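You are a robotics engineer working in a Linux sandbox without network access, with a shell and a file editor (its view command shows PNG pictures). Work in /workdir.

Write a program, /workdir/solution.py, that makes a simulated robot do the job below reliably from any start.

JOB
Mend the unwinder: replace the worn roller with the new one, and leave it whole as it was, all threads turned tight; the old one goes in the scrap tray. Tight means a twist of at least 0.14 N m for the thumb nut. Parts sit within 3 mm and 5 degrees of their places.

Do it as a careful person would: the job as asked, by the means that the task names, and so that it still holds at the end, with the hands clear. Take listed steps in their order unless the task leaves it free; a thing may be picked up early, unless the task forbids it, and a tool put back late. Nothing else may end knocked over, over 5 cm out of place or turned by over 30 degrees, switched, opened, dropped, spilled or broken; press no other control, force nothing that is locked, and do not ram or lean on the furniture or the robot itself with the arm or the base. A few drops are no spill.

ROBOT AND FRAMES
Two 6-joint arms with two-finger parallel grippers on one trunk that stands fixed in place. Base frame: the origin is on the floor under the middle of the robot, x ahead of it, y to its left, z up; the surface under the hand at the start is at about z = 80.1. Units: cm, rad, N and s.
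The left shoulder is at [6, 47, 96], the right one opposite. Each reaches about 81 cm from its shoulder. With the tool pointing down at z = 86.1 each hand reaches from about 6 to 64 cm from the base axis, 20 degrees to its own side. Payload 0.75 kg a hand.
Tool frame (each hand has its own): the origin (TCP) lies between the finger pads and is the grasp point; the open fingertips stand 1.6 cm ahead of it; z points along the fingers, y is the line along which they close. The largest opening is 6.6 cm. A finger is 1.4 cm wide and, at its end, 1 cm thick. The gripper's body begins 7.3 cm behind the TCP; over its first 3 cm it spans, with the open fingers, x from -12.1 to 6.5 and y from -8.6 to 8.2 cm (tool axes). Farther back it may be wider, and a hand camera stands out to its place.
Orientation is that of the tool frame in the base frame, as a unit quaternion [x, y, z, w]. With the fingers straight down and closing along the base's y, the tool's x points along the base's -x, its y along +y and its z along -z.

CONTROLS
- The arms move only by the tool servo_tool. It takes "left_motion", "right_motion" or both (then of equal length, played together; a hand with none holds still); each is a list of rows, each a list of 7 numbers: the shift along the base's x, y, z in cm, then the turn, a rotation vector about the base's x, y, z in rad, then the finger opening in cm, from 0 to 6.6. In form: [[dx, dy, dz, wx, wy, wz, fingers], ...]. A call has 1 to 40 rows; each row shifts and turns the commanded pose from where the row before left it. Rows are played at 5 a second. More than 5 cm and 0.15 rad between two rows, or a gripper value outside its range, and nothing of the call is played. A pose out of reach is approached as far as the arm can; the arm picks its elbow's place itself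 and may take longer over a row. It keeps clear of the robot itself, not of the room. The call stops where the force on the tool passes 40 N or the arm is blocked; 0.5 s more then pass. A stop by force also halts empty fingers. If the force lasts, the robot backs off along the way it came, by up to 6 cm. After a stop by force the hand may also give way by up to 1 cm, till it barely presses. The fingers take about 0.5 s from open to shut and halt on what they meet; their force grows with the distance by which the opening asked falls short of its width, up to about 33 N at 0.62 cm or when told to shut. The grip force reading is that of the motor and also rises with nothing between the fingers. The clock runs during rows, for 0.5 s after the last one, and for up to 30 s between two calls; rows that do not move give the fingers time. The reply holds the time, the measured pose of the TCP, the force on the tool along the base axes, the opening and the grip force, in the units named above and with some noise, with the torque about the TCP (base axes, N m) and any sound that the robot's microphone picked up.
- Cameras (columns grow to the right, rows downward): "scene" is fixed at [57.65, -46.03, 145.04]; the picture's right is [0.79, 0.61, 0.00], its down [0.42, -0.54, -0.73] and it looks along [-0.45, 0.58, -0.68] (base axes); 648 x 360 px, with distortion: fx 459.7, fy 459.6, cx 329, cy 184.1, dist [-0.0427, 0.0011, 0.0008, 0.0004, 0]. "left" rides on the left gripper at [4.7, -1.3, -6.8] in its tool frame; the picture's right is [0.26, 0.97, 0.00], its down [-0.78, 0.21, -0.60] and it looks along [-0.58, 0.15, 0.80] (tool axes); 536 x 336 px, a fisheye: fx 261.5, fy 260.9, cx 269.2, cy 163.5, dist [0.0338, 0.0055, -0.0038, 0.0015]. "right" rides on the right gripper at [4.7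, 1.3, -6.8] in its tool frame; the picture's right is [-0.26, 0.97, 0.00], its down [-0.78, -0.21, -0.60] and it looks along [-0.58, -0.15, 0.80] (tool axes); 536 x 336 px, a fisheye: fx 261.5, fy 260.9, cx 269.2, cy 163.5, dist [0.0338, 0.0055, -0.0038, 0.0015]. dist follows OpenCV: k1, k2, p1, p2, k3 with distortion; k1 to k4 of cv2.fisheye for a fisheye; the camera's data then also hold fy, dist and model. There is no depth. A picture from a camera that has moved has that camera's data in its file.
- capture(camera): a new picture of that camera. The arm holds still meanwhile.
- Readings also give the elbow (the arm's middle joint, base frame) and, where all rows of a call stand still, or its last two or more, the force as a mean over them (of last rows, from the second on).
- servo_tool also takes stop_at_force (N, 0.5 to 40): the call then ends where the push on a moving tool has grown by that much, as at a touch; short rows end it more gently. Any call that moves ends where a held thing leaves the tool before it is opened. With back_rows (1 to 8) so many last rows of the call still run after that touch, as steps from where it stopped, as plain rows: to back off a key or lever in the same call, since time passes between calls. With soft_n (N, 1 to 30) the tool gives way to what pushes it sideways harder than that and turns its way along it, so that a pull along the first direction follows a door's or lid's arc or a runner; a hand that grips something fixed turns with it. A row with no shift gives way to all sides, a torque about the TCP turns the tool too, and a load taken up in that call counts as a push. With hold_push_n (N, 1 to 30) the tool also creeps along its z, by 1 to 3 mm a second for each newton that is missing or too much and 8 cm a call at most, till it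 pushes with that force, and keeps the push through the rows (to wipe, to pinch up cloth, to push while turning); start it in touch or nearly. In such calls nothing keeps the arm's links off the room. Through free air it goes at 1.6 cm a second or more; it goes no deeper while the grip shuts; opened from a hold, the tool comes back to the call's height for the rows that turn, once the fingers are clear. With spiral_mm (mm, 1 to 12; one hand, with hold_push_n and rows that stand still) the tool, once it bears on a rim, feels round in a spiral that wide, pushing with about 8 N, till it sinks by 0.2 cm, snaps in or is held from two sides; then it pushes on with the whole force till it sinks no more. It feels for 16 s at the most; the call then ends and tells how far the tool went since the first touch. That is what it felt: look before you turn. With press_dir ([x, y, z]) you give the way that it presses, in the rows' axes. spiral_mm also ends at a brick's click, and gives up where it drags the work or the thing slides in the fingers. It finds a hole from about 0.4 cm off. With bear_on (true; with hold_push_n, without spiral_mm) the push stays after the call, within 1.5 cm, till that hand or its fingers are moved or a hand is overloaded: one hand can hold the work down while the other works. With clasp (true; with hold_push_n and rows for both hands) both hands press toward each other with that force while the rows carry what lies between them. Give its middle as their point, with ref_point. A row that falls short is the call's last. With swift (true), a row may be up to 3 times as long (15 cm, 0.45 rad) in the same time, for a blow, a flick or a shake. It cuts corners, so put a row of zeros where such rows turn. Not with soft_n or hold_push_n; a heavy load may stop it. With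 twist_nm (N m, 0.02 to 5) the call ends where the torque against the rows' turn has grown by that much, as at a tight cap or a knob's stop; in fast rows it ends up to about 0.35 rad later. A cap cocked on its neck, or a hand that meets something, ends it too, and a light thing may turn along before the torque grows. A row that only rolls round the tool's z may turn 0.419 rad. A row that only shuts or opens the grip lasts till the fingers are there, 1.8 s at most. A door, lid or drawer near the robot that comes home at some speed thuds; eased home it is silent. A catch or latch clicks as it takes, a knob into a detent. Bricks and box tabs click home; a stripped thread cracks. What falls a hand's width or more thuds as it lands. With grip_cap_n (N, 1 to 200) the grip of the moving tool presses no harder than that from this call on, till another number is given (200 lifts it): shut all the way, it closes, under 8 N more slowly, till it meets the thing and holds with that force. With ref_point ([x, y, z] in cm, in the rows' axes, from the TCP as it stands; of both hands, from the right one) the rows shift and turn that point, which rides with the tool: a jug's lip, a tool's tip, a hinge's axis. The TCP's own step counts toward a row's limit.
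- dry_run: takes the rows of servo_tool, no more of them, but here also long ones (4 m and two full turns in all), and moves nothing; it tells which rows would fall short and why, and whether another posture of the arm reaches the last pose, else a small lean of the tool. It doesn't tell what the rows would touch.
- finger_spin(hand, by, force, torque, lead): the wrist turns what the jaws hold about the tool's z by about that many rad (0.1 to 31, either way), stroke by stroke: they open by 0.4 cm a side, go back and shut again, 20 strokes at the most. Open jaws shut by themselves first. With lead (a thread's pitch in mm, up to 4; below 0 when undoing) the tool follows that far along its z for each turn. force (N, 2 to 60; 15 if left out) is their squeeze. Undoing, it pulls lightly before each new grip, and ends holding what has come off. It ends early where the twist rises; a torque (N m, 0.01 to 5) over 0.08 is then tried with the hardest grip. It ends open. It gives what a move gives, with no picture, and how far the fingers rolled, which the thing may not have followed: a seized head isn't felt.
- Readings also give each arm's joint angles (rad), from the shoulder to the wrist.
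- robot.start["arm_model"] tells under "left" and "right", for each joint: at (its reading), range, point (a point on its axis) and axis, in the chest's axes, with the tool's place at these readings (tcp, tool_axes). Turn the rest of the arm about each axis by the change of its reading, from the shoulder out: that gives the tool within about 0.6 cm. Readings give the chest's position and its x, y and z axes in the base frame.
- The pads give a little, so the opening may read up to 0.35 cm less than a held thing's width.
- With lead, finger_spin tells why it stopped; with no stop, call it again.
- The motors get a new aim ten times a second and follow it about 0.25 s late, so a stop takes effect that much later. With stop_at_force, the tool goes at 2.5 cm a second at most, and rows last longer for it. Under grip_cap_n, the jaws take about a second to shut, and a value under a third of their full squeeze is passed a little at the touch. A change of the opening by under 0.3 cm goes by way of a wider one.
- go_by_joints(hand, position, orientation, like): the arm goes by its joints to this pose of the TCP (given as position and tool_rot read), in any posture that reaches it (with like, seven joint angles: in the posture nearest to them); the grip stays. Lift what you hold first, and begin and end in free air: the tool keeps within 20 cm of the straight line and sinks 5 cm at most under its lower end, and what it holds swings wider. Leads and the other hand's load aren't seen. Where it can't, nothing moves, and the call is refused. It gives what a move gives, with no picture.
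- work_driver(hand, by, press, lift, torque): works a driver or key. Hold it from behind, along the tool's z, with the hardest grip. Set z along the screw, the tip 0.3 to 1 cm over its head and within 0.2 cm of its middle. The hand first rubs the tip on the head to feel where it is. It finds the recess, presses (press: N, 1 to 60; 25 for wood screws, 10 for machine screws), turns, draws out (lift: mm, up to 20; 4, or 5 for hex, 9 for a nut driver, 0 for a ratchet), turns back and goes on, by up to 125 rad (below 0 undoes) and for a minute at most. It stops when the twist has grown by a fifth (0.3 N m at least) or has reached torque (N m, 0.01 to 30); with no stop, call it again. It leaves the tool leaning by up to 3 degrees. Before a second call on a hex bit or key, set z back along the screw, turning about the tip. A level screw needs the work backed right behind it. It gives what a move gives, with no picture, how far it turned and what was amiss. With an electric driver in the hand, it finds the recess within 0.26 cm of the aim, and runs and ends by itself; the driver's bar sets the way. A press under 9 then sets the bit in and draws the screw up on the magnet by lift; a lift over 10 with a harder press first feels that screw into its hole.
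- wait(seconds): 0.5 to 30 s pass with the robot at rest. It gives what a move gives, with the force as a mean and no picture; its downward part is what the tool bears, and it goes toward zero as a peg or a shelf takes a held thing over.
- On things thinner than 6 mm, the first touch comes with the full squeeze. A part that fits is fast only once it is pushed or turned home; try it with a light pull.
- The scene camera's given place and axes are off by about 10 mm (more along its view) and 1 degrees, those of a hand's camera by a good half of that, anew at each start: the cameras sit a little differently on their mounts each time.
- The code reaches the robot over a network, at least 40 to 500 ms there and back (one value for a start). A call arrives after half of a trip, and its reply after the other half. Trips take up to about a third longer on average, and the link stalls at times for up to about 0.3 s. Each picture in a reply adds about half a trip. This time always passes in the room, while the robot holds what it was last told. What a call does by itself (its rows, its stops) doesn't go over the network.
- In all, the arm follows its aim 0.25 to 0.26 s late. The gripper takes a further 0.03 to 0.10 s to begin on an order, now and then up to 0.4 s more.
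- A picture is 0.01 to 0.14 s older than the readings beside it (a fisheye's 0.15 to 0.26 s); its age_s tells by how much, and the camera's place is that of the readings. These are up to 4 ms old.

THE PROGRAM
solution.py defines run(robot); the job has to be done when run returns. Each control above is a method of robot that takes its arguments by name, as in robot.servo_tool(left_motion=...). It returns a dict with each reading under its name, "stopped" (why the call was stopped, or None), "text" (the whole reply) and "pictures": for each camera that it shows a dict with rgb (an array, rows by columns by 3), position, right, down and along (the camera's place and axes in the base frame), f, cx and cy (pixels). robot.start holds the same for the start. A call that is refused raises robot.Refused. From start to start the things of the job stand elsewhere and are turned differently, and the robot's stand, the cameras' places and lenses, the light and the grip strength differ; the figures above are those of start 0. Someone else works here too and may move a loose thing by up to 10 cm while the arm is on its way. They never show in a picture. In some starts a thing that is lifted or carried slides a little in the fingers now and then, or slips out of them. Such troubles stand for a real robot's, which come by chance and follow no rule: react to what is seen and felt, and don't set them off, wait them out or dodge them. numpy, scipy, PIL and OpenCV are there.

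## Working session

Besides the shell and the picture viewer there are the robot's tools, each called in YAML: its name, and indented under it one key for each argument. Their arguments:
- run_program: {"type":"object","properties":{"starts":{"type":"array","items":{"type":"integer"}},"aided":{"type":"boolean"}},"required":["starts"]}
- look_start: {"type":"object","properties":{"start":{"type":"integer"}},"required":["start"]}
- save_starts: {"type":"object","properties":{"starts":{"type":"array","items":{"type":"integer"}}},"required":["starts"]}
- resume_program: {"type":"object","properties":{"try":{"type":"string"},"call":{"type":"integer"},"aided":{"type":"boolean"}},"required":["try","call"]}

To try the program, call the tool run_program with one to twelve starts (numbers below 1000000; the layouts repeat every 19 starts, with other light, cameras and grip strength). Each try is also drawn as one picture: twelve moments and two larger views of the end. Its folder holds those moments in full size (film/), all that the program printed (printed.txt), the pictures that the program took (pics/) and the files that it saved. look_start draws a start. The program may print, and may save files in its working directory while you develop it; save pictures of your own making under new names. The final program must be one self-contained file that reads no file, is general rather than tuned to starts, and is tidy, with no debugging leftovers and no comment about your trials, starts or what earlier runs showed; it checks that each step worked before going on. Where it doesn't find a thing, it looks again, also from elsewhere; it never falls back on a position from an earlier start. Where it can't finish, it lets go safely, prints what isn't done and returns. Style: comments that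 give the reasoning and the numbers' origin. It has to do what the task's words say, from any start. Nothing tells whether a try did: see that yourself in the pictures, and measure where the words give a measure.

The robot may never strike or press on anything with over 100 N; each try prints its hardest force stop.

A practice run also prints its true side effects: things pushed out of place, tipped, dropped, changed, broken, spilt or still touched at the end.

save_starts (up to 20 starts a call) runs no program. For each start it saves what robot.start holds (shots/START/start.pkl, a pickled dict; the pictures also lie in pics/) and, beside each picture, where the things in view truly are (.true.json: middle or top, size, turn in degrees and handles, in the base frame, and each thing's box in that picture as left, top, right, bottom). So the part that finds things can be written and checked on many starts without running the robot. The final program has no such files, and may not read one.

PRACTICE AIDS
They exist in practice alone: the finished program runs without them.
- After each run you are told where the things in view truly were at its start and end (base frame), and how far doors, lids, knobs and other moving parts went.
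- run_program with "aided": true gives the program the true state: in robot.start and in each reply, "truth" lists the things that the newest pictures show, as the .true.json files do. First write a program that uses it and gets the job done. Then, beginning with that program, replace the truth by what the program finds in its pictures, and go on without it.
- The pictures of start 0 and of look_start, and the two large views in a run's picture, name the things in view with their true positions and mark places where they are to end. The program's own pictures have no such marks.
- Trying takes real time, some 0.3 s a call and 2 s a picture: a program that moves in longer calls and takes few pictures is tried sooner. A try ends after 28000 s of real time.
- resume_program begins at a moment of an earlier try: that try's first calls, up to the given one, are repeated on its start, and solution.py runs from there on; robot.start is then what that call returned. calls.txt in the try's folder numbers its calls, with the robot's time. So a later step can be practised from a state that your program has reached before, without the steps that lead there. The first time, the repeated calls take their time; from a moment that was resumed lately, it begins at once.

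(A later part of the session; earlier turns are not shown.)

```bash
cd /workdir; cat parts/motion.py; cat parts/view.py
```

```text
from collections import namedtuple
from contextlib import suppress

import numpy as np
import cv2
from scipy import ndimage
from scipy.spatial.transform import Rotation

UP = np.array([0.0, 0.0, 1.0])
TABLE = 80.0            # height of the bench top, cm
OPEN = 6.6              # widest finger opening, cm


class Trouble(Exception):
    """A step could not be done, or its check failed."""


class Unseen(Trouble):
    """The unwinder isn't where it was expected."""


# ---------------------------------------------------------------------------
# Poses: 4 x 4 matrices, lengths in cm
# ---------------------------------------------------------------------------

def rot(vector):
    return cv2.Rodrigues(np.asarray(vector, float))[0]


def rotvec(matrix):
    return Rotation.from_matrix(matrix[:3, :3]).as_rotvec()


def pose(rotation=np.eye(3), place=(0, 0, 0)):
    T = np.eye(4)
    T[:3, :3], T[:3, 3] = rotation, place
    return T


def inv(T):
    return pose(T[:3, :3].T, -T[:3, :3].T @ T[:3, 3])


def apply(T, points):
    return np.asarray(points, float) @ T[:3, :3].T + T[:3, 3]


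def shifted(T, by):
    return pose(T[:3, :3], T[:3, 3] + by)


def difference(A, B):
    """Shift and turn (base axes) that take pose A to pose B."""
    return np.r_[B[:3, 3] - A[:3, 3], rotvec(B[:3, :3] @ A[:3, :3].T)]


def stepped(T, step):
    return pose(rot(step[3:]) @ T[:3, :3], T[:3, 3] + step[:3])


def tool_pose(place, yaw=0.0, lean=0.0):
    """Fingers down and closing level; lean swings the tips out toward the heading yaw."""
    return pose(rot(yaw * UP) @ rot([0, -lean, 0]) @ np.diag([-1.0, 1.0, -1.0]), place)


def unit(v):
    return v / np.linalg.norm(v)


def wrap(angle):
    return (angle + np.pi) % (2 * np.pi) - np.pi


# ---------------------------------------------------------------------------
# One arm
# ---------------------------------------------------------------------------

class Arm:
    """Moves one arm, and makes up for its soft joints and its skewed readings.

    A joint hangs below its command by its load's share, and it only moves once
    the command leads it by enough to beat its friction.  So each path is worked
    out joint by joint, each joint's command is led the way that joint has to go,
    and at the end the lead is taken back, so that nothing creeps.

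    self.T is the tool's pose with the tilt and height that the pictures showed.
    """

    JOINTS = [0, 1, 3, 4, 5, 6]     # waist, shoulder, elbow, forearm, wrist, roll; the third listed is fixed
    WRIST = 20.0                    # cm from the wrist's axes to the TCP
    LEAST = np.radians(0.02)        # a joint that has this far to go gets its whole lead
    REACH = 60.2                    # cm from shoulder to wrist, 0.4 short of the straight arm

    def __init__(self, robot, side):
        self.robot, self.side = robot, side
        model = robot.start["arm_model"][side]
        chest = pose(np.array(robot.start["chest axes"]).T, robot.start["chest position"])
        self.q0 = np.array(model["at"])[self.JOINTS]
        self.points = apply(chest, np.array(model["point"])[self.JOINTS])
        self.axes = np.array([unit(chest[:3, :3] @ model["axis"][j]) for j in self.JOINTS])
        axes = Rotation.from_matrix(np.array(model["tool_axes"]).T).as_matrix()
        self.tool0 = chest @ pose(axes, model["tcp"])
        self.shoulder = self.points[1]
        self.hand = np.sign(self.axes[5] @ self.tool0[:3, 2])       # the left arm is a mirror image
        self.tilt = np.zeros(3)         # true attitude from read attitude, in axes that turn with the waist
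        self.lift = 0.0                 # true height minus read height
        self.fingers = OPEN
        self.read(robot.start)
        self.command = self.forward(self.q)[0]

    def read(self, reply):
        self.reply = reply
        q = np.array(reply[self.side + "_joint angles"])[self.JOINTS]
        # The angles are given to 0.001 rad, the TCP to 0.01 cm, which is finer; so the latter refines them.
        T, jacobian = self.forward(q)
        shift = jacobian[:3]
        self.q = q + shift.T @ np.linalg.solve(shift @ shift.T + (0.01 / 0.001) ** 2 * np.eye(3),
                                               reply[self.side + "_position"] - T[:3, 3])
        self.opening = reply[self.side + "_opening"]

    @property
    def T(self):
        return self.true(self.q)[0]

    def forward(self, q):
        """Tool pose as the robot reads it, and the Jacobian, at the joint angles q."""
        T, axes, points = np.eye(4), [], []
        for axis, point, turn in zip(self.axes, self.points, q - self.q0):
            axes.append(T[:3, :3] @ axis)
            points.append(apply(T, point))
            R = rot(axis * turn)
            T = T @ pose(R, point - R @ point)
        T = T @ self.tool0
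        return T, np.vstack([np.cross(axes, T[:3, 3] - np.array(points)).T, np.transpose(axes)])

    def true(self, q):
        T, jacobian = self.forward(q)
        return stepped(T, np.r_[0, 0, self.lift, rot(q[0] * self.axes[0]) @ self.tilt]), jacobian

    def correct(self, vertical, height):
        """Takes in where a picture shows the vertical (in the tool's axes) and the TCP's height."""
        T = self.forward(self.q)[0]
        self.tilt = rot(-self.q[0] * self.axes[0]) @ np.cross(T[:3, :3] @ vertical, UP)
        self.lift = height - T[2, 3]

    def solve(self, T, q, free=slice(None), turn_weight=WRIST):
        """Joint angles near q for the pose T, moving the free joints only, and the miss in cm."""
        weight, q = np.repeat([1.0, turn_weight], 3), q.copy()
        for _ in range(60):
            now, jacobian = self.true(q)
            error, jacobian = difference(now, T) * weight, jacobian[:, free] * weight[:, None]
            step = np.linalg.solve(jacobian.T @ jacobian + 0.3 * np.eye(jacobian.shape[1]), jacobian.T @ error)
            if np.abs(step).max() < 2e-5:
                break
            q[free] += step * min(1.0, 0.3 / np.abs(step).max())
        return q, np.abs(error).max()

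    def stretch(self, T):
        """How far from the shoulder the wrist has to be for this pose."""
        heading = np.arctan2(*(T[:3, 3] - self.shoulder)[1::-1])
        axis = rot(-rot(heading * UP) @ self.tilt) @ T[:3, 2]
        return np.linalg.norm(T[:3, 3] - self.lift * UP - self.WRIST * axis - self.shoulder)

    def lag(self, q):
        """Each joint's command minus its angle at rest: the part due to weight, and due to friction.

        Measured in slow staircase moves; the shoulder's share grows with the wrist's reach."""
        T = self.forward(q)[0]
        reach = np.linalg.norm((T[:3, 3] - self.WRIST * T[:3, 2] - self.shoulder)[:2])
        return (np.radians([0, 0.28 - 0.0345 * reach, -0.35, 0, -0.05, 0]),
                np.radians([0.14, 0.2 + 0.022 * reach, 0.42, 0.13, 0.26, 0.14]))

    def send(self, rows, **options):
        """Plays rows in calls of at most 40; tells why they were stopped, if they were."""
        for first in range(0, len(rows), 40):
            part = np.array(rows[first:first + 40], float)
            self.read(self.robot.servo_tool(**{self.side + "_motion": part.tolist()}, **options))
            if self.reply["stopped"]:
                self.command = self.forward(self.q)[0]      # a stop sets the command to the reading
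                return self.reply["stopped"]
            for row in part:
                self.command = stepped(self.command, row[:6])
        return None

    def aim(self, q):
        """Commands these joint angles outright.  Rows only add to the command, and their small errors add up."""
        T = self.forward(q)[0]
        try:
            self.read(self.robot.go_by_joints(hand=self.side, position=T[:3, 3].tolist(),
                                              orientation=Rotation.from_matrix(T[:3, :3]).as_quat().tolist(),
                                              like=np.insert(q, 2, 0.0).tolist()))
            self.command = T
        except self.robot.Refused:      # as it is near the other arm
            self.send(self.rows([self.command, T, T]))

    def rest(self):
        """Commands the arm to stay where it is, with no joint about to creep."""
        self.aim(self.q + self.lag(self.q)[0])

    def rows(self, commands):
        rows = []
        for A, B in zip(commands, commands[1:]):
            d = difference(A, B)
            count = int(np.ceil(max(np.linalg.norm(d[:3]) / 4.5, np.linalg.norm(d[3:]) / 0.14, 1e-6)))
            rows += [np.r_[d / count, self.fingers]] * count
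        return rows

    def drive(self, path, relax=True, **options):
        """Takes the joints through these angles, one row each."""
        q, lead, commands = self.q, np.zeros(6), [self.command]
        for ahead in path:
            sag, band = self.lag(ahead)
            lead = np.clip(lead + (ahead - q) / self.LEAST, -1, 1)
            if len(commands) == 1:
                commands.append(self.forward(q + sag + lead * band)[0])
            commands.append(self.forward(ahead + sag + lead * band)[0])
            q = ahead
        commands += [commands[-1]] * 3          # the arm trails its command by about 0.5 s
        if relax:
            commands.append(self.forward(q + sag)[0])
        return self.send(self.rows(commands), **options)

    def move(self, *goals, step=2.0, **options):
        """Goes through the poses on straight lines, easing in and out, up to step cm a row."""
        q, path = self.q, []
        for goal in goals:
            if self.stretch(goal) > self.REACH + 0.2:
                raise Trouble("the %s arm can't reach %s" % (self.side, goal[:3, 3].round(1)))
            # The roll is swept by itself, since the shortest turn may lead through its limit.
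            start = self.true(q)[0]
            twist = np.arctan2(goal[:3, 0] @ start[:3, 1], goal[:3, 0] @ start[:3, 0])
            d = difference(start, goal @ pose(rot(-twist * UP)))
            roll = self.hand * self.solve(stepped(start, d), q)[0][5] + twist
            twist += np.clip(wrap(roll), -3.0, 3.0) - roll
            count = int(max(np.linalg.norm(d[:3]) / step, (np.linalg.norm(d[3:]) + abs(twist)) / 0.11) * 1.5) + 1
            for share in 0.5 - 0.5 * np.cos(np.pi * np.arange(1, count + 1) / count):
                q = self.solve(stepped(start, share * d) @ pose(rot(share * twist * UP)), q)[0]
                path.append(q)
        return self.drive(path, **options)

    def nudge(self, goal, wrist_only):
        """A short move.  The wrist alone makes the finest sideways steps, having the least friction."""
        q = self.solve(goal, self.q, [3, 4], 2.0)[0] if wrist_only else self.solve(goal, self.q)[0]
        sag, band = self.lag(q)
        self.aim(q + sag + band * np.clip((q - self.q) / self.LEAST, -1, 1))
        self.aim(q + sag)

    @property
    def roll(self):
        return self.hand * self.q[5]

    def roll_rows(self, angle, step=0.4):
        """Rows that turn the last joint alone."""
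        count = int(abs(angle) / step) + 1
        return [np.r_[0, 0, 0, self.command[:3, 2] * angle / count, self.fingers]] * count

    def finger_rows(self, opening, count=1):
        self.fingers = opening
        return [np.r_[np.zeros(6), opening]] * count


# ---------------------------------------------------------------------------
# Pictures, and fitting the outlines of known shapes to them
# ---------------------------------------------------------------------------

GREY, WARM, RED = 0, 1, 2       # picture planes: brightness, green minus blue, red minus green

CELL = 0.2                      # cm; CHART covers all that the hands can reach of the bench
CHART = np.stack(np.meshgrid(np.arange(14, 72, CELL), np.arange(-40, 40, CELL), indexing="ij"), -1)


class View:
    """One picture with its lens; T is the camera's pose as the robot gives it."""

    def __init__(self, picture):
        self.rgb = picture["rgb"].astype(np.float32)
        self.height, self.width = self.rgb.shape[:2]
        self.focal = np.array([picture["f"], picture.get("fy", picture["f"])])
        self.centre = np.array([picture["cx"], picture["cy"]])
        self.dist = np.array(picture.get("dist", np.zeros(5)), float)
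        self.fisheye = picture.get("model") == "fisheye"
        axes = np.column_stack([picture["right"], picture["down"], picture["along"]])
        self.T = pose(Rotation.from_matrix(axes).as_matrix(), picture["position"])
        # The bench top is white and fills much of every picture: it sets exposure and colour cast.
        grey = self.rgb.mean(axis=2)
        low, high = np.percentile(grey, [75, 97])
        self.rgb = self.rgb / np.median(self.rgb[(grey >= low) & (grey <= high)], axis=0)
        red, green, blue = np.moveaxis(self.rgb, 2, 0)
        self.planes = [(red + green + blue) / 3, green - blue, red - green]
        self.slopes = {}
        self.hidden = np.zeros(grey.shape, np.uint8)        # where the fingers and their load are

    def project(self, X):
        """Pixels of points given in the camera's frame."""
        x, y, z = X[..., 0], X[..., 1], X[..., 2]
        k = self.dist
        if self.fisheye:
            r = np.maximum(np.hypot(x, y), 1e-9)
            angle = np.arctan2(r, z)
            s = angle ** 2
            scale = angle * (1 + s * (k[0] + s * (k[1] + s * (k[2] + s * k[3])))) / r
            u, v = x * scale, y * scale
        else:
            z = np.maximum(z, 1e-3)
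            x, y = np.clip(x / z, -2, 2), np.clip(y / z, -2, 2)
            s = x * x + y * y
            scale = 1 + s * (k[0] + s * (k[1] + s * k[4]))
            u = x * scale + 2 * k[2] * x * y + k[3] * (s + 2 * x * x)
            v = y * scale + k[2] * (s + 2 * y * y) + 2 * k[3] * x * y
        return np.stack([u, v], -1) * self.focal + self.centre

    def rays(self, pixels):
        """Lines of sight through pixels, in the camera's frame."""
        K = np.array([[self.focal[0], 0, self.centre[0]], [0, self.focal[1], self.centre[1]], [0, 0, 1]])
        undistort = cv2.fisheye.undistortPoints if self.fisheye else cv2.undistortPoints
        xy = undistort(np.array(pixels, float).reshape(-1, 1, 2), K, self.dist)[:, 0]
        return np.c_[xy, np.ones(len(xy))]

    def shows(self, pixels, margin=3):
        u, v = pixels[..., 0], pixels[..., 1]
        inside = (u > margin) & (u < self.width - 1 - margin) & (v > margin) & (v < self.height - 1 - margin)
        return inside & (sample(self.hidden, pixels, cv2.INTER_NEAREST) == 0)

    def on_level(self, pixel, z):
        """The point at height z that a pixel shows."""
        ray = self.T[:3, :3] @ self.rays([pixel])[0]
        return self.T[:3, 3] + ray * (z - self.T[2, 3]) / min(ray[2], -0.05)

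    def from_above(self, z):
        """The picture laid flat on the level z over the grid CHART, and where it shows anything."""
        X = apply(inv(self.T), np.dstack([CHART, np.full(CHART.shape[:2], z)]))
        pixels = self.project(X)
        return sample(self.rgb, pixels), self.shows(pixels) & (X[..., 2] > 0.3 * np.linalg.norm(X, axis=2))

    def scale(self, place):
        """Pixels per cm at a place."""
        return self.focal[0] / np.linalg.norm(place - self.T[:3, 3])

    def hide(self, pixels):
        area = np.zeros_like(self.hidden)
        cv2.fillPoly(area, [np.round(pixels).astype(np.int32)], 1)
        self.hidden |= cv2.dilate(area, np.ones((7, 7), np.uint8))


def sample(image, pixels, how=cv2.INTER_LINEAR):
    """The image's values at pixels of any array shape."""
    flat = pixels.reshape(-1, 2).astype(np.float32)
    grid = np.resize(flat, (-(-max(len(flat), 1) // 256), 256, 2))      # remap wants a 2-D grid
    values = cv2.remap(image, grid, None, how, borderMode=cv2.BORDER_REPLICATE)
    return values.reshape(-1, *image.shape[2:])[:len(flat)].reshape(pixels.shape[:-1] + image.shape[2:])


class Outline:
    """Points on a shape's edges, each with the edge's direction and its brighter side."""

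    def __init__(self):
        self.points, self.along, self.bright = np.zeros((3, 0, 3))
        self.plane = np.zeros(0, int)

    def add(self, points, along, bright, plane=GREY, keep=True):
        keep = np.broadcast_to(keep, len(points))
        along, bright = np.broadcast_to(along, points.shape), np.broadcast_to(bright, points.shape)
        self.points = np.r_[self.points, points[keep]]
        self.along = np.r_[self.along, along[keep]]
        self.bright = np.r_[self.bright, bright[keep]]
        self.plane = np.r_[self.plane, np.full(keep.sum(), plane)]
        return self

    def line(self, a, b, count, bright, plane=GREY):
        a, b = np.array(a, float), np.array(b, float)
        return self.add(a + (np.arange(count)[:, None] + 0.5) / count * (b - a), unit(b - a), bright, plane)

    def circle(self, centre, radius, count, sign, plane=GREY, keep=None):
        """A level circle; sign is +1 where the outside is the brighter; keep picks by outward direction."""
        angle = (np.arange(count) + 0.5) * 2 * np.pi / count
        out = np.c_[np.cos(angle), np.sin(angle), np.zeros(count)]
        return self.add(centre + radius * out, np.cross(UP, out), sign * out, plane,
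                        True if keep is None else keep(out))

    def cylinder(self, top, radius, height, eye, count, sign, plane=GREY):
        """The silhouette of an upright cylinder: a rim shows where just one of its two faces does."""
        offset = eye - top
        for centre, face in ((top, offset[2] > 0), (top - height * UP, offset[2] < -height)):
            self.circle(centre, radius, count, sign, plane, lambda out: (out @ offset > radius) != face)
        if np.hypot(*offset[:2]) > radius:
            for side in (-1, 1):
                out = rot(side * np.arccos(radius / np.hypot(*offset[:2])) * UP) @ unit(offset * [1, 1, 0])
                self.line(top + radius * out, top + radius * out - height * UP,
                          int(0.1 * count * height / radius), sign * out, plane)
        return self

    def wall(self, a, b, height, eye, count, sign, plane=GREY):
        """The silhouette of a box's wall from a to b (outside to the right): its foot if the eye sees it, else its top."""
        a, b = np.append(a, 0.0), np.append(b, 0.0)
        out = np.cross(unit(b - a), UP)
        level = 0.0 if (eye - a) @ out > 0 else height
        return self.line(a + level * UP, b + level * UP, count, sign * out, plane)

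    def not_behind(self, eye, top, radius, height):
        """Drops the points that an upright cylinder hides."""
        sight, start = eye - self.points, self.points - top
        enter, leave = np.sort(np.clip([(-height - start[:, 2]) / sight[:, 2], -start[:, 2] / sight[:, 2]], 0, 1), 0)
        nearest = np.clip(-(start * sight)[:, :2].sum(1) / (sight[:, :2] ** 2).sum(1), enter, leave)
        gap = np.linalg.norm((start + nearest[:, None] * sight)[:, :2], axis=1)
        return self.only((leave < enter + 1e-6) | (gap > radius))

    def moved(self, T):
        self.points, self.along, self.bright = apply(T, self.points), self.along @ T[:3, :3].T, self.bright @ T[:3, :3].T
        return self

    def only(self, keep):
        self.points, self.along = self.points[keep], self.along[keep]
        self.bright, self.plane = self.bright[keep], self.plane[keep]
        return self

    def pixels(self, view, T):
        """Its points in the picture, and the normals there toward the brighter side."""
        at = view.project(apply(T, self.points))
        along = view.project(apply(T, self.points + 0.01 * self.along)) - at
        bright = view.project(apply(T, self.points + 0.01 * self.bright)) - at
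        normal = along[:, ::-1] * [1, -1] / np.maximum(np.linalg.norm(along, axis=1), 1e-9)[:, None]
        return at, normal * np.where((normal * bright).sum(1) < 0, -1, 1)[:, None]


def find_edges(view, at, normal, plane, span):
    """For each point, the offset along its normal of the best dark-to-bright edge, and a weight."""
    offsets = np.arange(-np.ceil(span) - 3, np.ceil(span) + 3.01, 0.5)
    # Each profile is the mean of a strip 5 px wide, which tames grain and print.
    across = normal[:, ::-1] * [1, -1]
    strip = (at[:, None, None] + offsets[:, None, None] * normal[:, None, None]
             + np.array([-2, -1, 0, 1, 2])[:, None] * across[:, None, None])
    profile = np.zeros(strip.shape[:2])
    for index in np.unique(plane):
        profile[plane == index] = sample(view.planes[index], strip[plane == index]).mean(2)
    slope = 2 * ndimage.gaussian_filter1d(profile, 1.6, axis=1, order=1)
    before, here, after = slope[:, :-2], slope[:, 1:-1], slope[:, 2:]
    offsets = offsets[1:-1]
    # Steps above 0.04 a pixel count alike, so nearness decides between two clear edges.
    merit = np.tanh(here / 0.04) * np.exp(-0.5 * (offsets / span) ** 2)
    merit[(here < before) | (here < after) | (np.abs(offsets) > span + 1)] = 0
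    best, rows = merit.argmax(1), np.arange(len(at))
    before, here, after = before[rows, best], here[rows, best], after[rows, best]
    offset = offsets[best] + 0.25 * (before - after) / np.minimum(before - 2 * here + after, -1e-9)
    found = (merit[rows, best] > 0) & (here > 0.008) & view.shows(at + offset[:, None] * normal)
    return np.where(found, offset, 0.0), np.where(found, np.tanh(here / 0.03), 0.0)


class Fit:
    """T: the shape's pose in the camera's frame.  match: the share of its visible
    points that lie on an edge.  count: how many were visible."""

    def __init__(self, T, match, count):
        self.T, self.match, self.count = T, match, count


def fit_outline(view, shape, guess, spread, spans, start, slop):
    """Moves a shape from its guessed pose until its outline lies on the picture's edges.

    shape(eye) gives the outline as seen from eye.  spread says how far off the guess
    may be: shifts along and turns about the shape's own axes (cm, rad).  Edges are sought
    within spans (px), round by round, and count as met within slop (px)."""
    def placed(x):
        return guess @ pose(rot(x[3:]), x[:3])

    x = difference(np.eye(4), inv(guess) @ start)
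    stiffness = np.diag(1 / np.square(spread))
    for span in spans:
        outline = shape(inv(placed(x))[:3, 3])
        outline.only(view.shows(view.project(apply(placed(x), outline.points))))
        if len(outline.points) < 10:
            return Fit(guess, 0.0, 0)
        at, normal = outline.pixels(view, placed(x))
        offset, weight = find_edges(view, at, normal, outline.plane, span)
        edges = at + offset[:, None] * normal

        def misses(x):
            return ((view.project(apply(placed(x), outline.points)) - edges) * normal).sum(1)

        jacobian = np.array([misses(x + 1e-4 * e) - misses(x) for e in np.eye(6)]).T / 1e-4
        for scale in np.array([0.8, 0.5, 0.35, 0.25, 0.25]) * span:
            miss = misses(x)
            trust = weight / (1 + (miss / scale) ** 2) ** 2 / (0.5 * span) ** 2
            x = x - np.linalg.solve(jacobian.T @ (trust[:, None] * jacobian) + stiffness,
                                    jacobian.T @ (trust * miss) + stiffness @ x)
    return Fit(placed(x), float(np.mean((np.abs(misses(x)) < slop) & (weight > 0))), len(at))


def edge_scores(view, outline, T, shifts, blur):
    """How well the outline lies on edges at pose T, moved by each shift (in the shape's axes)."""
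    total = np.zeros(len(shifts))
    normal = outline.pixels(view, T)[1]
    for index in np.unique(outline.plane):
        if (index, blur) not in view.slopes:
            smooth = cv2.GaussianBlur(view.planes[index], (0, 0), blur)
            view.slopes[index, blur] = np.dstack(np.gradient(smooth)[::-1]) * blur
        use = outline.plane == index
        at = view.project(apply(T, outline.points[use] + np.asarray(shifts)[:, None]))
        slope = sample(view.slopes[index, blur], at)
        step = (slope * normal[use]).sum(-1)
        # Only a step squarely across the edge counts fully; print has steps every way.
        square = step ** 2 / np.maximum((slope ** 2).sum(-1), 1e-9)
        total += (np.tanh(step / 0.05) * square * view.shows(at)).sum(1)
    return total / len(outline.points)


def grid(*spans, step):
    """Points step apart that fill a box of these half widths."""
    axes = [np.arange(-int(span / step), int(span / step) + 1) * step for span in spans]
    return np.stack(np.meshgrid(*axes, indexing="ij"), -1).reshape(-1, len(spans))


def locate(view, shape, guesses, box, spread, slop=0.0, tries=1):
    """Finds a shape near one of the guessed poses (base frame): a search through the box, then a fit.

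    slop (cm) is how much the real edges may differ from the shape's."""
    scale = view.scale(guesses[0][:3, 3])
    blur = float(np.clip(round(0.2 * scale), 1.5, 4))
    shifts, starts = grid(*box, step=1.2 * blur / scale), []
    for guess in guesses:
        T = inv(view.T) @ guess
        scores = edge_scores(view, shape(inv(T)[:3, 3]), T, shifts, blur)
        starts.append((scores.max(), T, T @ pose(place=shifts[scores.argmax()])))
    slop = 0.9 + slop * scale
    spans = np.maximum([2 + 1.5 * blur, 1.5 + blur, 3, 2, 1.5], 1.3 * slop)
    fit = max((fit_outline(view, shape, T, spread, spans, start, slop)
               for _, T, start in sorted(starts, key=lambda start: -start[0])[:tries]),
              key=lambda fit: fit.match * fit.count)
    fit.T = view.T @ fit.T
    return fit
```

```bash
cd /workdir; cat parts/shapes.py
```

```text
# ---------------------------------------------------------------------------
# The things of the job.  All measures are in cm and were taken from hand pictures.
# ---------------------------------------------------------------------------

# A finger, in the tool frame with the jaws shut: the two corners of its tip, a point
# up its inner far edge and one up its outer near edge.
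FINGER = np.array([[0.93, 0.01, 1.6], [-0.10, -0.01, 1.6], [-2.29, 0.59, -4.5], [1.49, 1.52, -1.5]])

# The unwinder's frame: origin on the bench under the spindle, y along the plate toward the label roll.
PLATE = np.array([[7.3, 12.3], [-3.71, 12.3], [-3.71, -2.7], [7.3, -2.7]])
PLATE_TOP = 1.5
ROLL = np.array([2.98, 8.19, 5.93])     # middle of the label roll's top
ROLL_RADIUS = 3.29
STUD_TIP = 7.35
ROLLER_SEATED = 6.0                     # height of a roller's top on the spindle
NUT_TIGHT, NUT_LOOSE = 7.5, 8.1         # height of the nut's top: screwed home, and resting on the stud's plain tip

TRAY = np.array([[4.6, 4.0], [-4.6, 4.0], [-4.6, -4.0], [4.6, -4.0]])
TRAY_RIM, TRAY_FLOOR = 2.4, 0.4

ROOMY = 4.5                             # this much bare bench all round a part leaves room for the open fingers


def finger_corners(opening):
    return [(FINGER + [0, opening / 2, 0]) * [1, side, 1] for side in (-1, 1)]


def finger_outline(opening):
    outline = Outline()
    for side, (near, far, inner, outer) in zip((-1, 1), finger_corners(opening)):
        outline.line(near + 0.15 * (far - near), near + 0.85 * (far - near), 8, [0, -side, 1])
        outline.line(far + 0.04 * (inner - far), inner, 24, [-1, -side, 0])
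        outline.line(near + 0.05 * (outer - near), outer, 20, [1, 0.3 * side, 1])
    return outline


def unwinder_outline(eye):
    """The edges that are there whatever sits on the spindle."""
    def facing(centre, radius):
        return lambda out: out @ (eye - centre) > radius

    axis = ROLL * [1, 1, 0]
    outline = Outline()
    outline.wall(PLATE[0], PLATE[1], PLATE_TOP, eye, 22, +1)
    outline.wall(PLATE[1], PLATE[2], PLATE_TOP, eye, 36, +1)
    outline.wall(PLATE[2], [3.0, -2.7], PLATE_TOP, eye, 18, +1)         # beyond lies the peel plate
    outline.circle(ROLL, ROLL_RADIUS, 40, -1)
    outline.circle(axis + 1.655 * UP, 3.784, 40, +1, keep=facing(axis, 3.8))        # black disc under the roll
    outline.circle(axis + 1.93 * UP, ROLL_RADIUS, 36, -1, keep=facing(axis, 4.0))
    outline.circle(1.68 * UP, 1.676, 36, -1)                            # bright flange at the spindle's foot
    outline.not_behind(eye, ROLL - 0.1 * UP, ROLL_RADIUS - 0.1, 3.8)
    outline.not_behind(eye, axis + 1.9 * UP, 3.7, 0.2)
    outline.not_behind(eye, ROLL + 0.7 * UP, 1.3, 0.7)
    outline.not_behind(eye, NUT_LOOSE * UP, 1.55, 6.1)
    return outline.cylinder(ROLL + 0.63 * UP, 1.26, 0.63, eye, 20, +1)              # black hub


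def tray_outline(eye):
    outline = Outline()
    for a, b in zip(TRAY, np.roll(TRAY, -1, 0)):
        outline.wall(a + 0.12 * (b - a), b + 0.12 * (a - b), TRAY_RIM, eye, 16, -1, RED)    # the corners are round
    return outline


class Part:
    """A round part.  Its frame has its origin in the middle of its top and z along its axis."""

    BEVEL = 0.11                        # the rims are chamfered, so the silhouette is this much shorter at each end

    def __init__(self, name, radius, height, bite, body, core, match):
        self.name, self.radius, self.height = name, radius, height
        self.bite = bite                # how far the fingertips reach down its side
        self.body = body                # its silhouette's brighter side and picture plane
        self.core = core                # radius of the metal insert in its ends, and that edge's warmer side
        self.match = match              # the share of its outline that has to show when it lies, a plainer shape
        # Its pose when it lies along x on the origin.
        self.lying = pose(rot([0, np.pi / 2, 0]), (height / 2, 0, radius))

    def outline(self, eye):
        outline = Outline().cylinder(-self.BEVEL * UP, self.radius, self.height - 2 * self.BEVEL, eye, 36, *self.body)
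        for end, way in ((np.zeros(3), 1), (-self.height * UP, -1)):
            if way * unit(eye - end)[2] > 0.25:
                outline.circle(end, self.core[0], 24, self.core[1], WARM)
        return outline

    def lying_outline(self, eye):
        return self.outline(apply(inv(self.lying), eye)).moved(self.lying)

    def hull(self):
        rim = Outline().circle(np.zeros(3), self.radius, 24, 1).points
        return np.r_[rim, rim - self.height * UP]

    def foot(self, T):
        """The point under its middle at the height of its lowest point."""
        hull = apply(T, self.hull())
        return np.r_[hull[:, :2].mean(0), hull[:, 2].min()]

    def on(self, foot):
        """Its pose when it stands on this place."""
        return pose(place=foot + self.height * UP)

    def find(self, view, spread):
        return find_part(view, self, spread)


NUT = Part("nut", 1.37, 1.4, 1.1, (+1, GREY), (0.545, -1), 0.87)            # black, with a brass insert
WORN = Part("worn roller", 1.48, 4.0, 3.0, (+1, GREY), (0.9, +1), 0.77)     # grey, with steel bearings
NEW = Part("new roller", 1.48, 4.0, 3.0, (-1, WARM), (0.9, +1), 0.7)        # orange


def standing(x, y, z=TABLE, yaw=0.0):
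    return pose(rot(yaw * UP), (x, y, z))


def on_bench(T):
    """The pose T set level on the bench."""
    return standing(*T[:2, 3], TABLE, np.arctan2(T[1, 0], T[0, 0]))


def peaks(score, count, least):
    """The places on CHART of the highest local maxima."""
    rows, columns = np.nonzero((score == ndimage.maximum_filter(score, 15)) & (score > least))
    order = np.argsort(-score[rows, columns])[:count]
    return CHART[rows[order], columns[order]]


def ring(inner, outer):
    distance = np.linalg.norm(grid(outer, outer, step=CELL), axis=1)
    return ((distance >= inner) & (distance <= outer)).reshape(int(np.sqrt(len(distance))), -1).astype(np.uint8)


def ring_mean(chart, inner, outer):
    return cv2.filter2D(chart.astype(np.float32), -1, ring(inner, outer) / ring(inner, outer).sum())


def best_fit(fits, match, count):
    fits = [fit for fit in fits if fit.match >= match and fit.count >= count]
    return max(fits, key=lambda fit: fit.match * np.sqrt(fit.count), default=None)


def find_unwinder(view, spread):
    """Looks all over the picture for the label roll (a dark hub on plain white), then for the plate round it."""
    rgb, seen = view.from_above(TABLE + ROLL[2])
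    white = np.minimum(rgb.min(axis=2), 0.9)
    score = (cv2.erode(np.where(seen, white, 0.9), ring(2.2, 2.6)) + ring_mean(np.where(seen, white, 0.5), 1.9, 2.8)
             - 2 * ring_mean(np.where(seen, rgb.max(axis=2), 1), 0, 0.9)) / 2
    fits = []
    for x, y in peaks(score, 4, 0.15):
        guesses = [standing(x, y, TABLE, yaw) @ pose(place=ROLL * [-1, -1, 0]) for yaw in np.arange(0, 2 * np.pi, 0.1)]
        fits.append(locate(view, unwinder_outline, guesses, (0.5, 0.5, 0.5), spread, tries=4))
    return best_fit(fits, 0.6, 70)


def find_tray(view, spread):
    """Looks all over the picture for a red patch with the tray's outline."""
    rgb, seen = view.from_above(TABLE + TRAY_RIM / 2)
    red, green, blue = np.moveaxis(rgb, 2, 0)
    score = ring_mean(seen & (red - green > 0.2) & (green - blue < 0.3 * (red - green)), 0, 5)
    guesses = np.arange(0, np.pi, 0.15)
    return best_fit([locate(view, tray_outline, [standing(x, y, TABLE, yaw) for yaw in guesses], (3, 3, 0), spread, 0.2)
                     for x, y in peaks(score, 3, 0.3)], 0.6, 24)


def surface(unwinder, places):
    """The height of what a loose part would rest on at these places: the label roll, the plate or the bench."""
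    xy = (places[..., :2] - unwinder[:2, 3]) @ unwinder[:2, :2]
    return TABLE + np.select([np.linalg.norm(xy - ROLL[:2], axis=-1) < ROLL_RADIUS, outside_box(xy, PLATE) == 0],
                             [ROLL[2], PLATE_TOP], 0.0)


def part_scores(view, part, level):
    """Charts that peak where the part may be, if it rests on this level."""
    rgb, seen = view.from_above(level + part.height)
    red, green, blue = np.moveaxis(rgb, 2, 0)
    if part is NEW:
        return [ring_mean(seen & (green > 1.5 * blue) & (green - blue > 0.12) & (red > 0.95 * green), 0, 1.4) - 0.3]
    # The metal insert: a warm ring in the nut, and a light ring round the dark bore in a roller.
    if part is NUT:
        insert = ring_mean(green - blue, 0.3, 0.6) - 2 * ring_mean(np.abs(green - blue), 0.9, 1.3) - 0.02
    else:
        insert = ring_mean(blue, 0.5, 0.8) - np.maximum(ring_mean(blue, 0, 0.25), ring_mean(blue, 1.05, 1.35)) - 0.05
    # Or a patch that is darker than all round it, the print and the insert being wiped out.
    rgb, around = view.from_above(level + min(part.radius, part.height))
    plain = cv2.morphologyEx(np.where(around, np.minimum(rgb.max(axis=2), 1), 0.7), cv2.MORPH_CLOSE, ring(0, 0.5))
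    plain = cv2.morphologyEx(plain, cv2.MORPH_OPEN, ring(0, part.core[0] + 0.15))
    size = np.hypot(part.radius, part.height / 2)
    return [insert * seen, (ring_mean(plain, size + 0.3, size + 0.9) - ring_mean(plain, 0, size / 2) - 0.08) * around]


def colour_of(view, part, T):
    """The median colour inside the part's silhouette."""
    hull = apply(T, 0.75 * part.hull() - 0.125 * part.height * UP)
    return np.median(sample(view.rgb, view.project(apply(inv(view.T), hull))), axis=0)


def part_fits(view, part, unwinder):
    spindle, hub = (np.linalg.norm(CHART - apply(unwinder, axis)[:2], axis=2) for axis in (np.zeros(3), ROLL))
    fits = []
    for level, count in ((TABLE, 4), (TABLE + PLATE_TOP, 2), (TABLE + ROLL[2], 1)):
        there = (surface(unwinder, CHART) == level) & (spindle > 1.5) & (hub > 2) & (hub < 27)
        for x, y in np.concatenate([peaks(score * there, count, 0) for score in part_scores(view, part, level)]):
            fits.append(locate(view, part.outline, [standing(x, y, level + part.height)], (1.2, 1.2, 0), ON_BENCH, 0.1))
            guesses = [standing(x, y, level, yaw) for yaw in np.arange(0, np.pi, 0.26)]
            fit = locate(view, part.lying_outline, guesses, (1.0, 1.0, 0), ON_BENCH, 0.1, tries=2)
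            fits.append(Fit(fit.T @ part.lying, fit.match, fit.count))
    return fits


Thing = namedtuple("Thing", "name find")
UNWINDER, SCRAP_TRAY = Thing("unwinder", find_unwinder), Thing("scrap tray", find_tray)


def outside_box(points, corners):
    """How far points lie outside an upright rectangle."""
    return np.linalg.norm(np.maximum(np.maximum(corners.min(0) - points, points - corners.max(0)), 0), axis=-1)


def tray_filled(view, tray):
    """Whether something grey shows in the tray.  A roller fills 17 % of its opening; glare is grey too, but not dark."""
    opening = np.insert(grid(*(TRAY[0] - 1.0), step=CELL), 2, TRAY_RIM, axis=1)
    pixels = view.project(apply(inv(view.T) @ tray, opening))
    red, green, _ = sample(view.rgb, pixels[view.shows(pixels)]).T
    return np.sum((green > 0.7 * red) & (red < 0.85 * np.percentile(red, 75))) > 0.06 * len(pixels)


def is_orange(view, part, T):
    """Tells the rollers apart: green is over twice blue on the new one, and about equal on the worn one."""
    hull = view.project(apply(inv(view.T) @ T, part.hull()))
    _, green, blue = sample(view.rgb, 0.8 * hull + 0.2 * hull.mean(0)).T
    return np.median(green - 1.5 * blue) > 0


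def bare_place(view, unwinder, shoulder):
    """The best place beside the unwinder to stand a part, and the radius of bare bench round it."""
    rgb, seen = view.from_above(TABLE)
    from_plate = outside_box(apply(inv(unwinder), np.insert(CHART, 2, TABLE, axis=2))[..., :2], PLATE)
    # Closing wipes out the print on the bench and leaves things, the bench's edge and the darker floor.
    white = cv2.morphologyEx(rgb.min(axis=2) * seen, cv2.MORPH_CLOSE, ring(0, 0.6))
    bare = (white > 0.72 * np.percentile(white[(from_plate > 0.5) & (from_plate < 6)], 85)) & seen & (from_plate > 0)
    bare &= cv2.blur(np.ptp(rgb, axis=2), (5, 5)) < 0.2
    room = np.minimum(ndimage.distance_transform_edt(bare) * CELL, ROOMY + 1)
    # The bench's edge is toward the robot, so nothing goes nearer to the robot than the plate stands.
    front = apply(unwinder, np.insert(PLATE, 2, 0, axis=1))[:, 0].min()
    room[(CHART[..., 0] < front) | (from_plate > 9) | (np.linalg.norm(CHART - shoulder[:2], axis=2) > 57)] = 0
    score = room - 0.05 * np.linalg.norm(CHART - unwinder[:2, 3], axis=2)
    best = np.unravel_index(score.argmax(), score.shape)
    return np.r_[CHART[best], TABLE], room[best]
```

```bash
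cd /workdir; sed -n 1,340p parts/task.py
```

```text
# ---------------------------------------------------------------------------
# A hand: an arm with its camera, and what it holds
# ---------------------------------------------------------------------------

TIPS = 1.6              # cm from the TCP to the fingertips
AJAR = 4.6              # opening on the way to a part: 0.8 cm to spare a side
LOOSE = 3.8             # opening that just frees a part
CLEAR = TABLE + 9.5     # a load that is carried this high clears the stud even if it slides by 2 cm
HOVER = TABLE + 12.6    # the TCP's height on the way: any load is then above CLEAR
LEANS = (-0.5, 1.0)     # beyond these leans the gripper's body comes down on the bench
HIGH = TABLE + 30.0     # from here a hand's camera sees all the things of the job at once

# How far off a guess may be: shifts (cm) and turns (rad), see fit_outline.
ROUGH = [2, 2, 1.5, 0.08, 0.08, 0.1]        # before a hand's tilt is known
KNOWN = [0.5, 0.5, 0.15, 0.006, 0.006, 0.03]
ON_BENCH = [2, 2, 0.3, 0.02, 0.02, 0.2]
IN_HAND = [0.3, 0.05, 0.3, 0.015, 0.05, 0.01]
SLIPPED = [0.5, 0.05, 1.0, 0.015, 0.08, 0.01]


class Hand(Arm):
    def __init__(self, robot, side):
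        super().__init__(robot, side)
        view = View(robot.start["pictures"][side])
        self.mount = inv(view.T) @ self.T       # the tool in the camera's frame
        self.given_mount, self.mounts = self.mount, []
        self.unwinder = None                    # its pose in this hand's own reckoning
        self.levelled = False                   # whether a look at it has shown the hand's tilt
        self.held, self.grasp = None, None      # the part in the fingers, and its pose in the tool's frame
        self.parked = False
        self.fit_mount(view)

    # Seeing

    def fit_mount(self, view):
        """The camera sits up to 1 cm off its given place; the open fingers in its picture tell where."""
        outline = finger_outline(self.opening)
        shifts = grid(*[0.3 if self.mounts else 1.5] * 3, step=0.15)
        start = self.mount @ pose(place=shifts[edge_scores(view, outline, self.mount, shifts, 3.0).argmax()])
        fit = fit_outline(view, lambda eye: finger_outline(self.opening), self.given_mount,
                          [0.5, 0.5, 0.5, 0.007, 0.007, 0.007], (8, 5, 3, 2, 1.5), start, 0.9)
        if fit.match > 0.6:
            self.mounts.append(difference(self.given_mount, fit.T))
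            self.mount = stepped(self.given_mount, np.median(self.mounts, axis=0))

    def look(self):
        """A new picture, placed by this hand's reckoning, with the fingers and their load masked."""
        view = View(self.robot.capture(camera=self.side)["pictures"][self.side])
        if not self.held and self.opening > 4 and len(self.mounts) < 7:
            self.fit_mount(view)
        view.T = self.T @ inv(self.mount)
        share = np.linspace(0, 1, 12)[:, None]
        for near, far, inner, outer in finger_corners(self.opening):
            # Both long edges, drawn on beyond the picture's border.
            outside = view.project(apply(self.mount, near + 1.9 * share * (outer - near)))
            inside = view.project(apply(self.mount, far + 1.3 * share * (inner - far)))
            beyond = outside[-1] + 30 * (outside[-1] - outside[-3])
            view.hide(np.r_[outside, [beyond, [beyond[0], 900], [inside[-1, 0], 900]], inside[::-1]])
        if self.held:
            self.fit_load(view)
            hull = view.project(apply(self.mount @ self.grasp, self.held.hull()))
            view.hide(cv2.convexHull(hull.astype(np.float32))[:, 0])
        return view

    def fit_load(self, view):
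        """Finds how the part sits in the fingers.  It can slide along them and pivot between them."""
        self.check_load()
        part, fits = self.held, []
        pads = pose(place=(0.4, 0, 1.0))
        pivoted = [self.T @ pads @ pose(rot([0, angle, 0])) @ inv(pads) @ self.grasp @ pose(place=-0.3 * part.bite * UP)
                   for angle in np.arange(-0.9, 0.91, 0.1)]
        # Ever wider searches; the wider one is, the better its match has to be to count.
        for guesses, box, spread, least in (([self.load], (0, 0, 0), IN_HAND, 0.5),
                                            ([self.load], (0.5, 0.1, 0.5), IN_HAND, 0.5),
                                            (pivoted, (0.7, 0, 0.8 * part.bite), SLIPPED, 0.65)):
            fit = locate(view, part.outline, guesses, box, spread, 0.03, tries=4)
            if fit.match > least:
                fits.append(fit)
            if fit.match > 0.8:
                break
        if fits:
            self.grasp = inv(self.T) @ max(fits, key=lambda fit: fit.match).T

    def sight(self):
        """Looks at the unwinder.  It stands level on the bench, so it also tells the hand's true tilt and height."""
        view, fit = self.look(), None
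        for box, spread in ((0.6, KNOWN), (4.0, ROUGH))[not self.levelled:]:
            fit = fit or best_fit([locate(view, unwinder_outline, [self.unwinder], (box, box, 0), spread)], 0.62, 30)
        fit = fit or find_unwinder(view, ROUGH)
        # The readings are up to 6 degrees and 1 cm off; a fit that asks for twice that is a false one.
        if not fit or fit.T[2, 2] < np.cos(0.2) or abs(fit.T[2, 3] - TABLE) > 3:
            self.levelled = False
            raise Unseen("the %s hand doesn't see the unwinder" % self.side)
        seen = inv(self.T) @ fit.T
        self.correct(seen[:3, 2], TABLE + inv(seen)[2, 3])
        self.unwinder, self.levelled = on_bench(self.T @ seen), True
        view.T = self.T @ inv(self.mount)
        return view

    def spindle(self, height):
        """The point on the spindle's axis this far above the bench."""
        return self.unwinder[:3, 3] + height * UP

    def on_spindle(self, view, part, low, high):
        """The height of the part's top if the picture shows it on the spindle between low and high, else None."""
        # Across the line of sight it may have some play; along it, a shift can't be told from a change of height.
        top = self.spindle((low + high) / 2)
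        guess = standing(*top, np.arctan2(*(top - view.T[:3, 3])[1::-1]))
        fit = locate(view, part.outline, [guess], (0, 0, (high - low) / 2), [0.02, 0.1, 0.5, 0.01, 0.01, 0.01], 0.03)
        return fit.T[2, 3] - TABLE if fit.match > 0.48 else None

    def nut_height(self, view):
        return self.on_spindle(view, NUT, NUT_TIGHT - 0.3, NUT_LOOSE + 0.3)

    def seated(self, view, roller):
        return (self.on_spindle(view, roller, ROLLER_SEATED - 0.2, ROLLER_SEATED + 0.2) is not None
                and is_orange(view, roller, standing(*self.spindle(ROLLER_SEATED))) == (roller is NEW))

    # Choosing poses

    def outward(self, place):
        return unit((place - self.shoulder) * [1, 1, 0])

    def over(self, place, lean=0.0):
        """The tool pose with the TCP at place, facing away from the shoulder."""
        return tool_pose(place, np.arctan2(*self.outward(place)[1::-1]), lean)

    def least_lean(self, *places, stretch=58.5):
        """The smallest lean with which the hand reaches all places without its arm getting straight."""
        for lean in np.arange(0, 1.0, 0.02):
            if all(self.stretch(self.over(place, lean)) <= stretch for place in places):
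                return lean
        return 1.0

    def lean_for(self, part, *feet):
        """The lean that takes a part, upright, between these places and over all that is in between."""
        above = part.height - part.bite + TIPS
        low = [foot + above * UP for foot in feet]
        high = [np.r_[foot[:2], CLEAR + above] for foot in feet]
        return max(self.least_lean(*low), self.least_lean(*high, stretch=59.4))

    def round_part(self, part, foot, lean):
        """The tool pose whose pads lie on an upright part from its top down by its bite."""
        return self.over(foot + (part.height - part.bite / 2) * UP, lean) @ pose(place=(0, 0, part.bite / 2 - TIPS))

    @property
    def load(self):
        return self.T @ self.grasp

    @property
    def lean(self):
        """The lean at which the load is upright."""
        return np.arctan2(-self.grasp[0, 2], -self.grasp[2, 2]) if self.held else 0.0

    @property
    def foot(self):
        return self.held.foot(self.load)

    def carrying(self, foot, slack=0.0):
        """The tool pose that holds the load over a place: upright, or as nearly as it can within slack (rad)."""
        upright = np.clip(self.lean, *LEANS)
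        for lean in np.arange(upright, min(upright + slack, LEANS[1]) + 0.01, 0.02):
            T = self.over(foot, lean)
            T = shifted(T, foot - self.held.foot(T @ self.grasp))
            if self.stretch(T) < self.REACH - 0.4:
                break
        return T

    def vantage(self, place, z=HOVER):
        """A pose at the height z from which the camera sees a place on the bench clear of the fingers."""
        # The free part of the picture, as a direction in the tool's axes; past a load it is on the camera's side.
        free = [-0.17, 0.3 * np.sign(self.shoulder[1]), 1] if self.held else [-0.3, 0.1 * np.sign(self.shoulder[1]), 1]
        for lean in np.arange(max(self.lean, 0), 1.0, 0.04):
            T = self.over(np.r_[place[:2], z], lean)
            camera, ray = apply(T, inv(self.mount)[:3, 3]), T[:3, :3] @ free
            T = shifted(T, (place - camera - ray * (TABLE - camera[2]) / ray[2]) * [1, 1, 0])
            if self.stretch(T) <= 58.5:
                break
        return T

    def look_at(self, place, z):
        """Goes to the vantage for a place and gives the picture."""
        self.spread(OPEN)
        self.travel(self.vantage(place, z))
        return self.look()

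    # Moving and gripping

    def go(self, *goals, **options):
        self.parked = False
        stopped = self.move(*goals, **options)
        if self.held:
            self.check_load()
        if stopped:
            raise Trouble("the %s hand was stopped: %s" % (self.side, stopped))

    def travel(self, goal):
        """A longer move in free air."""
        self.rest()
        self.go(goal)

    def settle(self, goal, level=0.06, height=0.15):
        """Brings the TCP this near to the goal, as far as the readings tell."""
        miss = difference(self.T, goal)
        if np.linalg.norm(miss[:3]) > 0.7 or np.linalg.norm(miss[3:]) > 0.04:
            self.go(goal, step=1.0)
        for _ in range(8):
            miss = difference(self.T, goal)
            rest_is_good = abs(miss[2]) < height and np.linalg.norm(miss[3:]) < 0.02
            if rest_is_good and np.linalg.norm(miss[:2]) < level:
                break
            self.nudge(goal, rest_is_good)

    def rise(self, z):
        """Straight up until the TCP is at z, or as far as the arm reaches."""
        goal = shifted(self.T, max(z - self.T[2, 3], 0) * UP)
        while self.stretch(goal) > self.REACH and goal[2, 3] > self.T[2, 3]:
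            goal = shifted(goal, -0.2 * UP)
        self.go(goal, step=1.0)
        if self.T[2, 3] < goal[2, 3] - 1.0:
            raise Trouble("the %s hand is held back" % self.side)

    def spread(self, opening):
        """Empty fingers go to this opening with the next move."""
        if not self.held:
            self.fingers = opening

    def set_fingers(self, opening, **options):
        self.send(self.finger_rows(opening), **options)

    def check_grip(self, part):
        """The opening tells whether the fingers have the part; the pads give up to 0.35 cm."""
        if not -0.45 < self.opening - 2 * part.radius < 0.3:
            raise Trouble("the fingers shut to %.1f cm, which isn't the %s" % (self.opening, part.name))

    def check_load(self):
        if self.opening < 2 * self.held.radius - 0.7:
            part, self.held = self.held, None
            raise Trouble("the %s slipped out of the fingers" % part.name)

    def take(self, part, T):
        """Shuts the fingers on the part at pose T."""
        self.set_fingers(0.0, grip_cap_n=200)
        self.check_grip(part)
        # The part's turn about its own axis is of no account, and the fingers centre it.
        axis = unit(self.T[:3, :3].T @ T[:3, 2] * [1, 0, 1])
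        self.held = part
        self.grasp = pose(np.column_stack([np.cross([0, 1, 0], axis), [0, 1, 0], axis]),
                          apply(inv(self.T), T[:3, 3]) * [1, 0, 1])
        self.look()

    def lift_load(self, z=CLEAR):
        self.rise(self.T[2, 3] + z - self.foot[2])

    def twist(self, readings):
        """The mean torque with which the last joint does up a thread; one reading has 0.03 N m of noise."""
        torques = [self.robot.wait(seconds=0.5)[self.side + "_torque"] for _ in range(readings - 1)]
        return -np.mean(torques + [self.reply[self.side + "_torque"]], axis=0) @ self.T[:3, 2]

    def release(self):
        """Stops pressing, lets go, and draws back upward."""
        self.drive([self.q])
        self.held = None
        self.set_fingers(LOOSE)

    def park(self):
        """To the side, where it is out of the other hand's way and the scene camera's."""
        if not self.parked:
            self.spread(OPEN)
            self.go(self.over(np.array([23, 0.7 * self.shoulder[1], 102])), step=3.0)
            self.parked = True


# ---------------------------------------------------------------------------
# The job
# ---------------------------------------------------------------------------

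STROKE = 3.4            # rad of roll per grip, half to each side of the middle
TWIST = 0.27            # N m beyond the wrist's own friction: about twice the 0.14 asked for
STROKE_TIPS = 6.55      # height of the fingertips on the nut: it is covered at any height, and the roller is clear


class Job:
    def __init__(self, robot):
        self.robot = robot
        self.hands = [Hand(robot, side) for side in ("left", "right")]
        self.hand = None                # the one at work; the other is parked
        self.poses = {}                 # of each thing when it was last seen

    def attempt(self, step, tries=4):
        """Each step begins by looking at how things are, so after a mishap it is simply begun again."""
        for left in range(tries, 0, -1):
            try:
                self.clear_hand()
                return step()
            except Trouble as trouble:
                if left == 1:
                    raise
                print("%s; trying again" % trouble)

    def clear_hand(self):
        """Puts down what the hand holds and lifts it clear."""
        hand = self.hand
        if hand and hand.held:
            hand.lift_load()
            self.put_down(self.free_spot([hand]))
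        elif hand and hand.T[2, 3] < HOVER - 1.5:
            hand.set_fingers(max(hand.fingers, LOOSE))
            hand.rise(HOVER)

    # Finding things

    def wide_views(self):
        """Pictures of the whole workplace, each taken only when the one before wasn't enough."""
        for hand in self.hands:
            hand.park()
        yield View(self.robot.capture(camera="scene")["pictures"]["scene"])
        for distance in (52, 38, 64):
            for hand in self.hands:
                if not hand.held and any(other.held for other in self.hands):
                    continue
                middle = self.poses[UNWINDER][:3, 3] if UNWINDER in self.poses else np.r_[CHART.mean((0, 1)), TABLE]
                yield self.switch(hand).look_at(hand.shoulder + distance * hand.outward(middle), HIGH)

    def leads(self, thing):
        """Poses at which to look closely for a thing: where it was, then wherever a wide picture shows it."""
        if thing in self.poses:
            yield self.poses[thing]
        for view in self.wide_views():
            fit = thing.find(view, ON_BENCH)
            if fit:
                yield fit.T
        raise Trouble("the %s wasn't found" % thing.name)

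    def switch(self, hand):
        for other in self.hands:
            if other is not hand:
                other.park()
```

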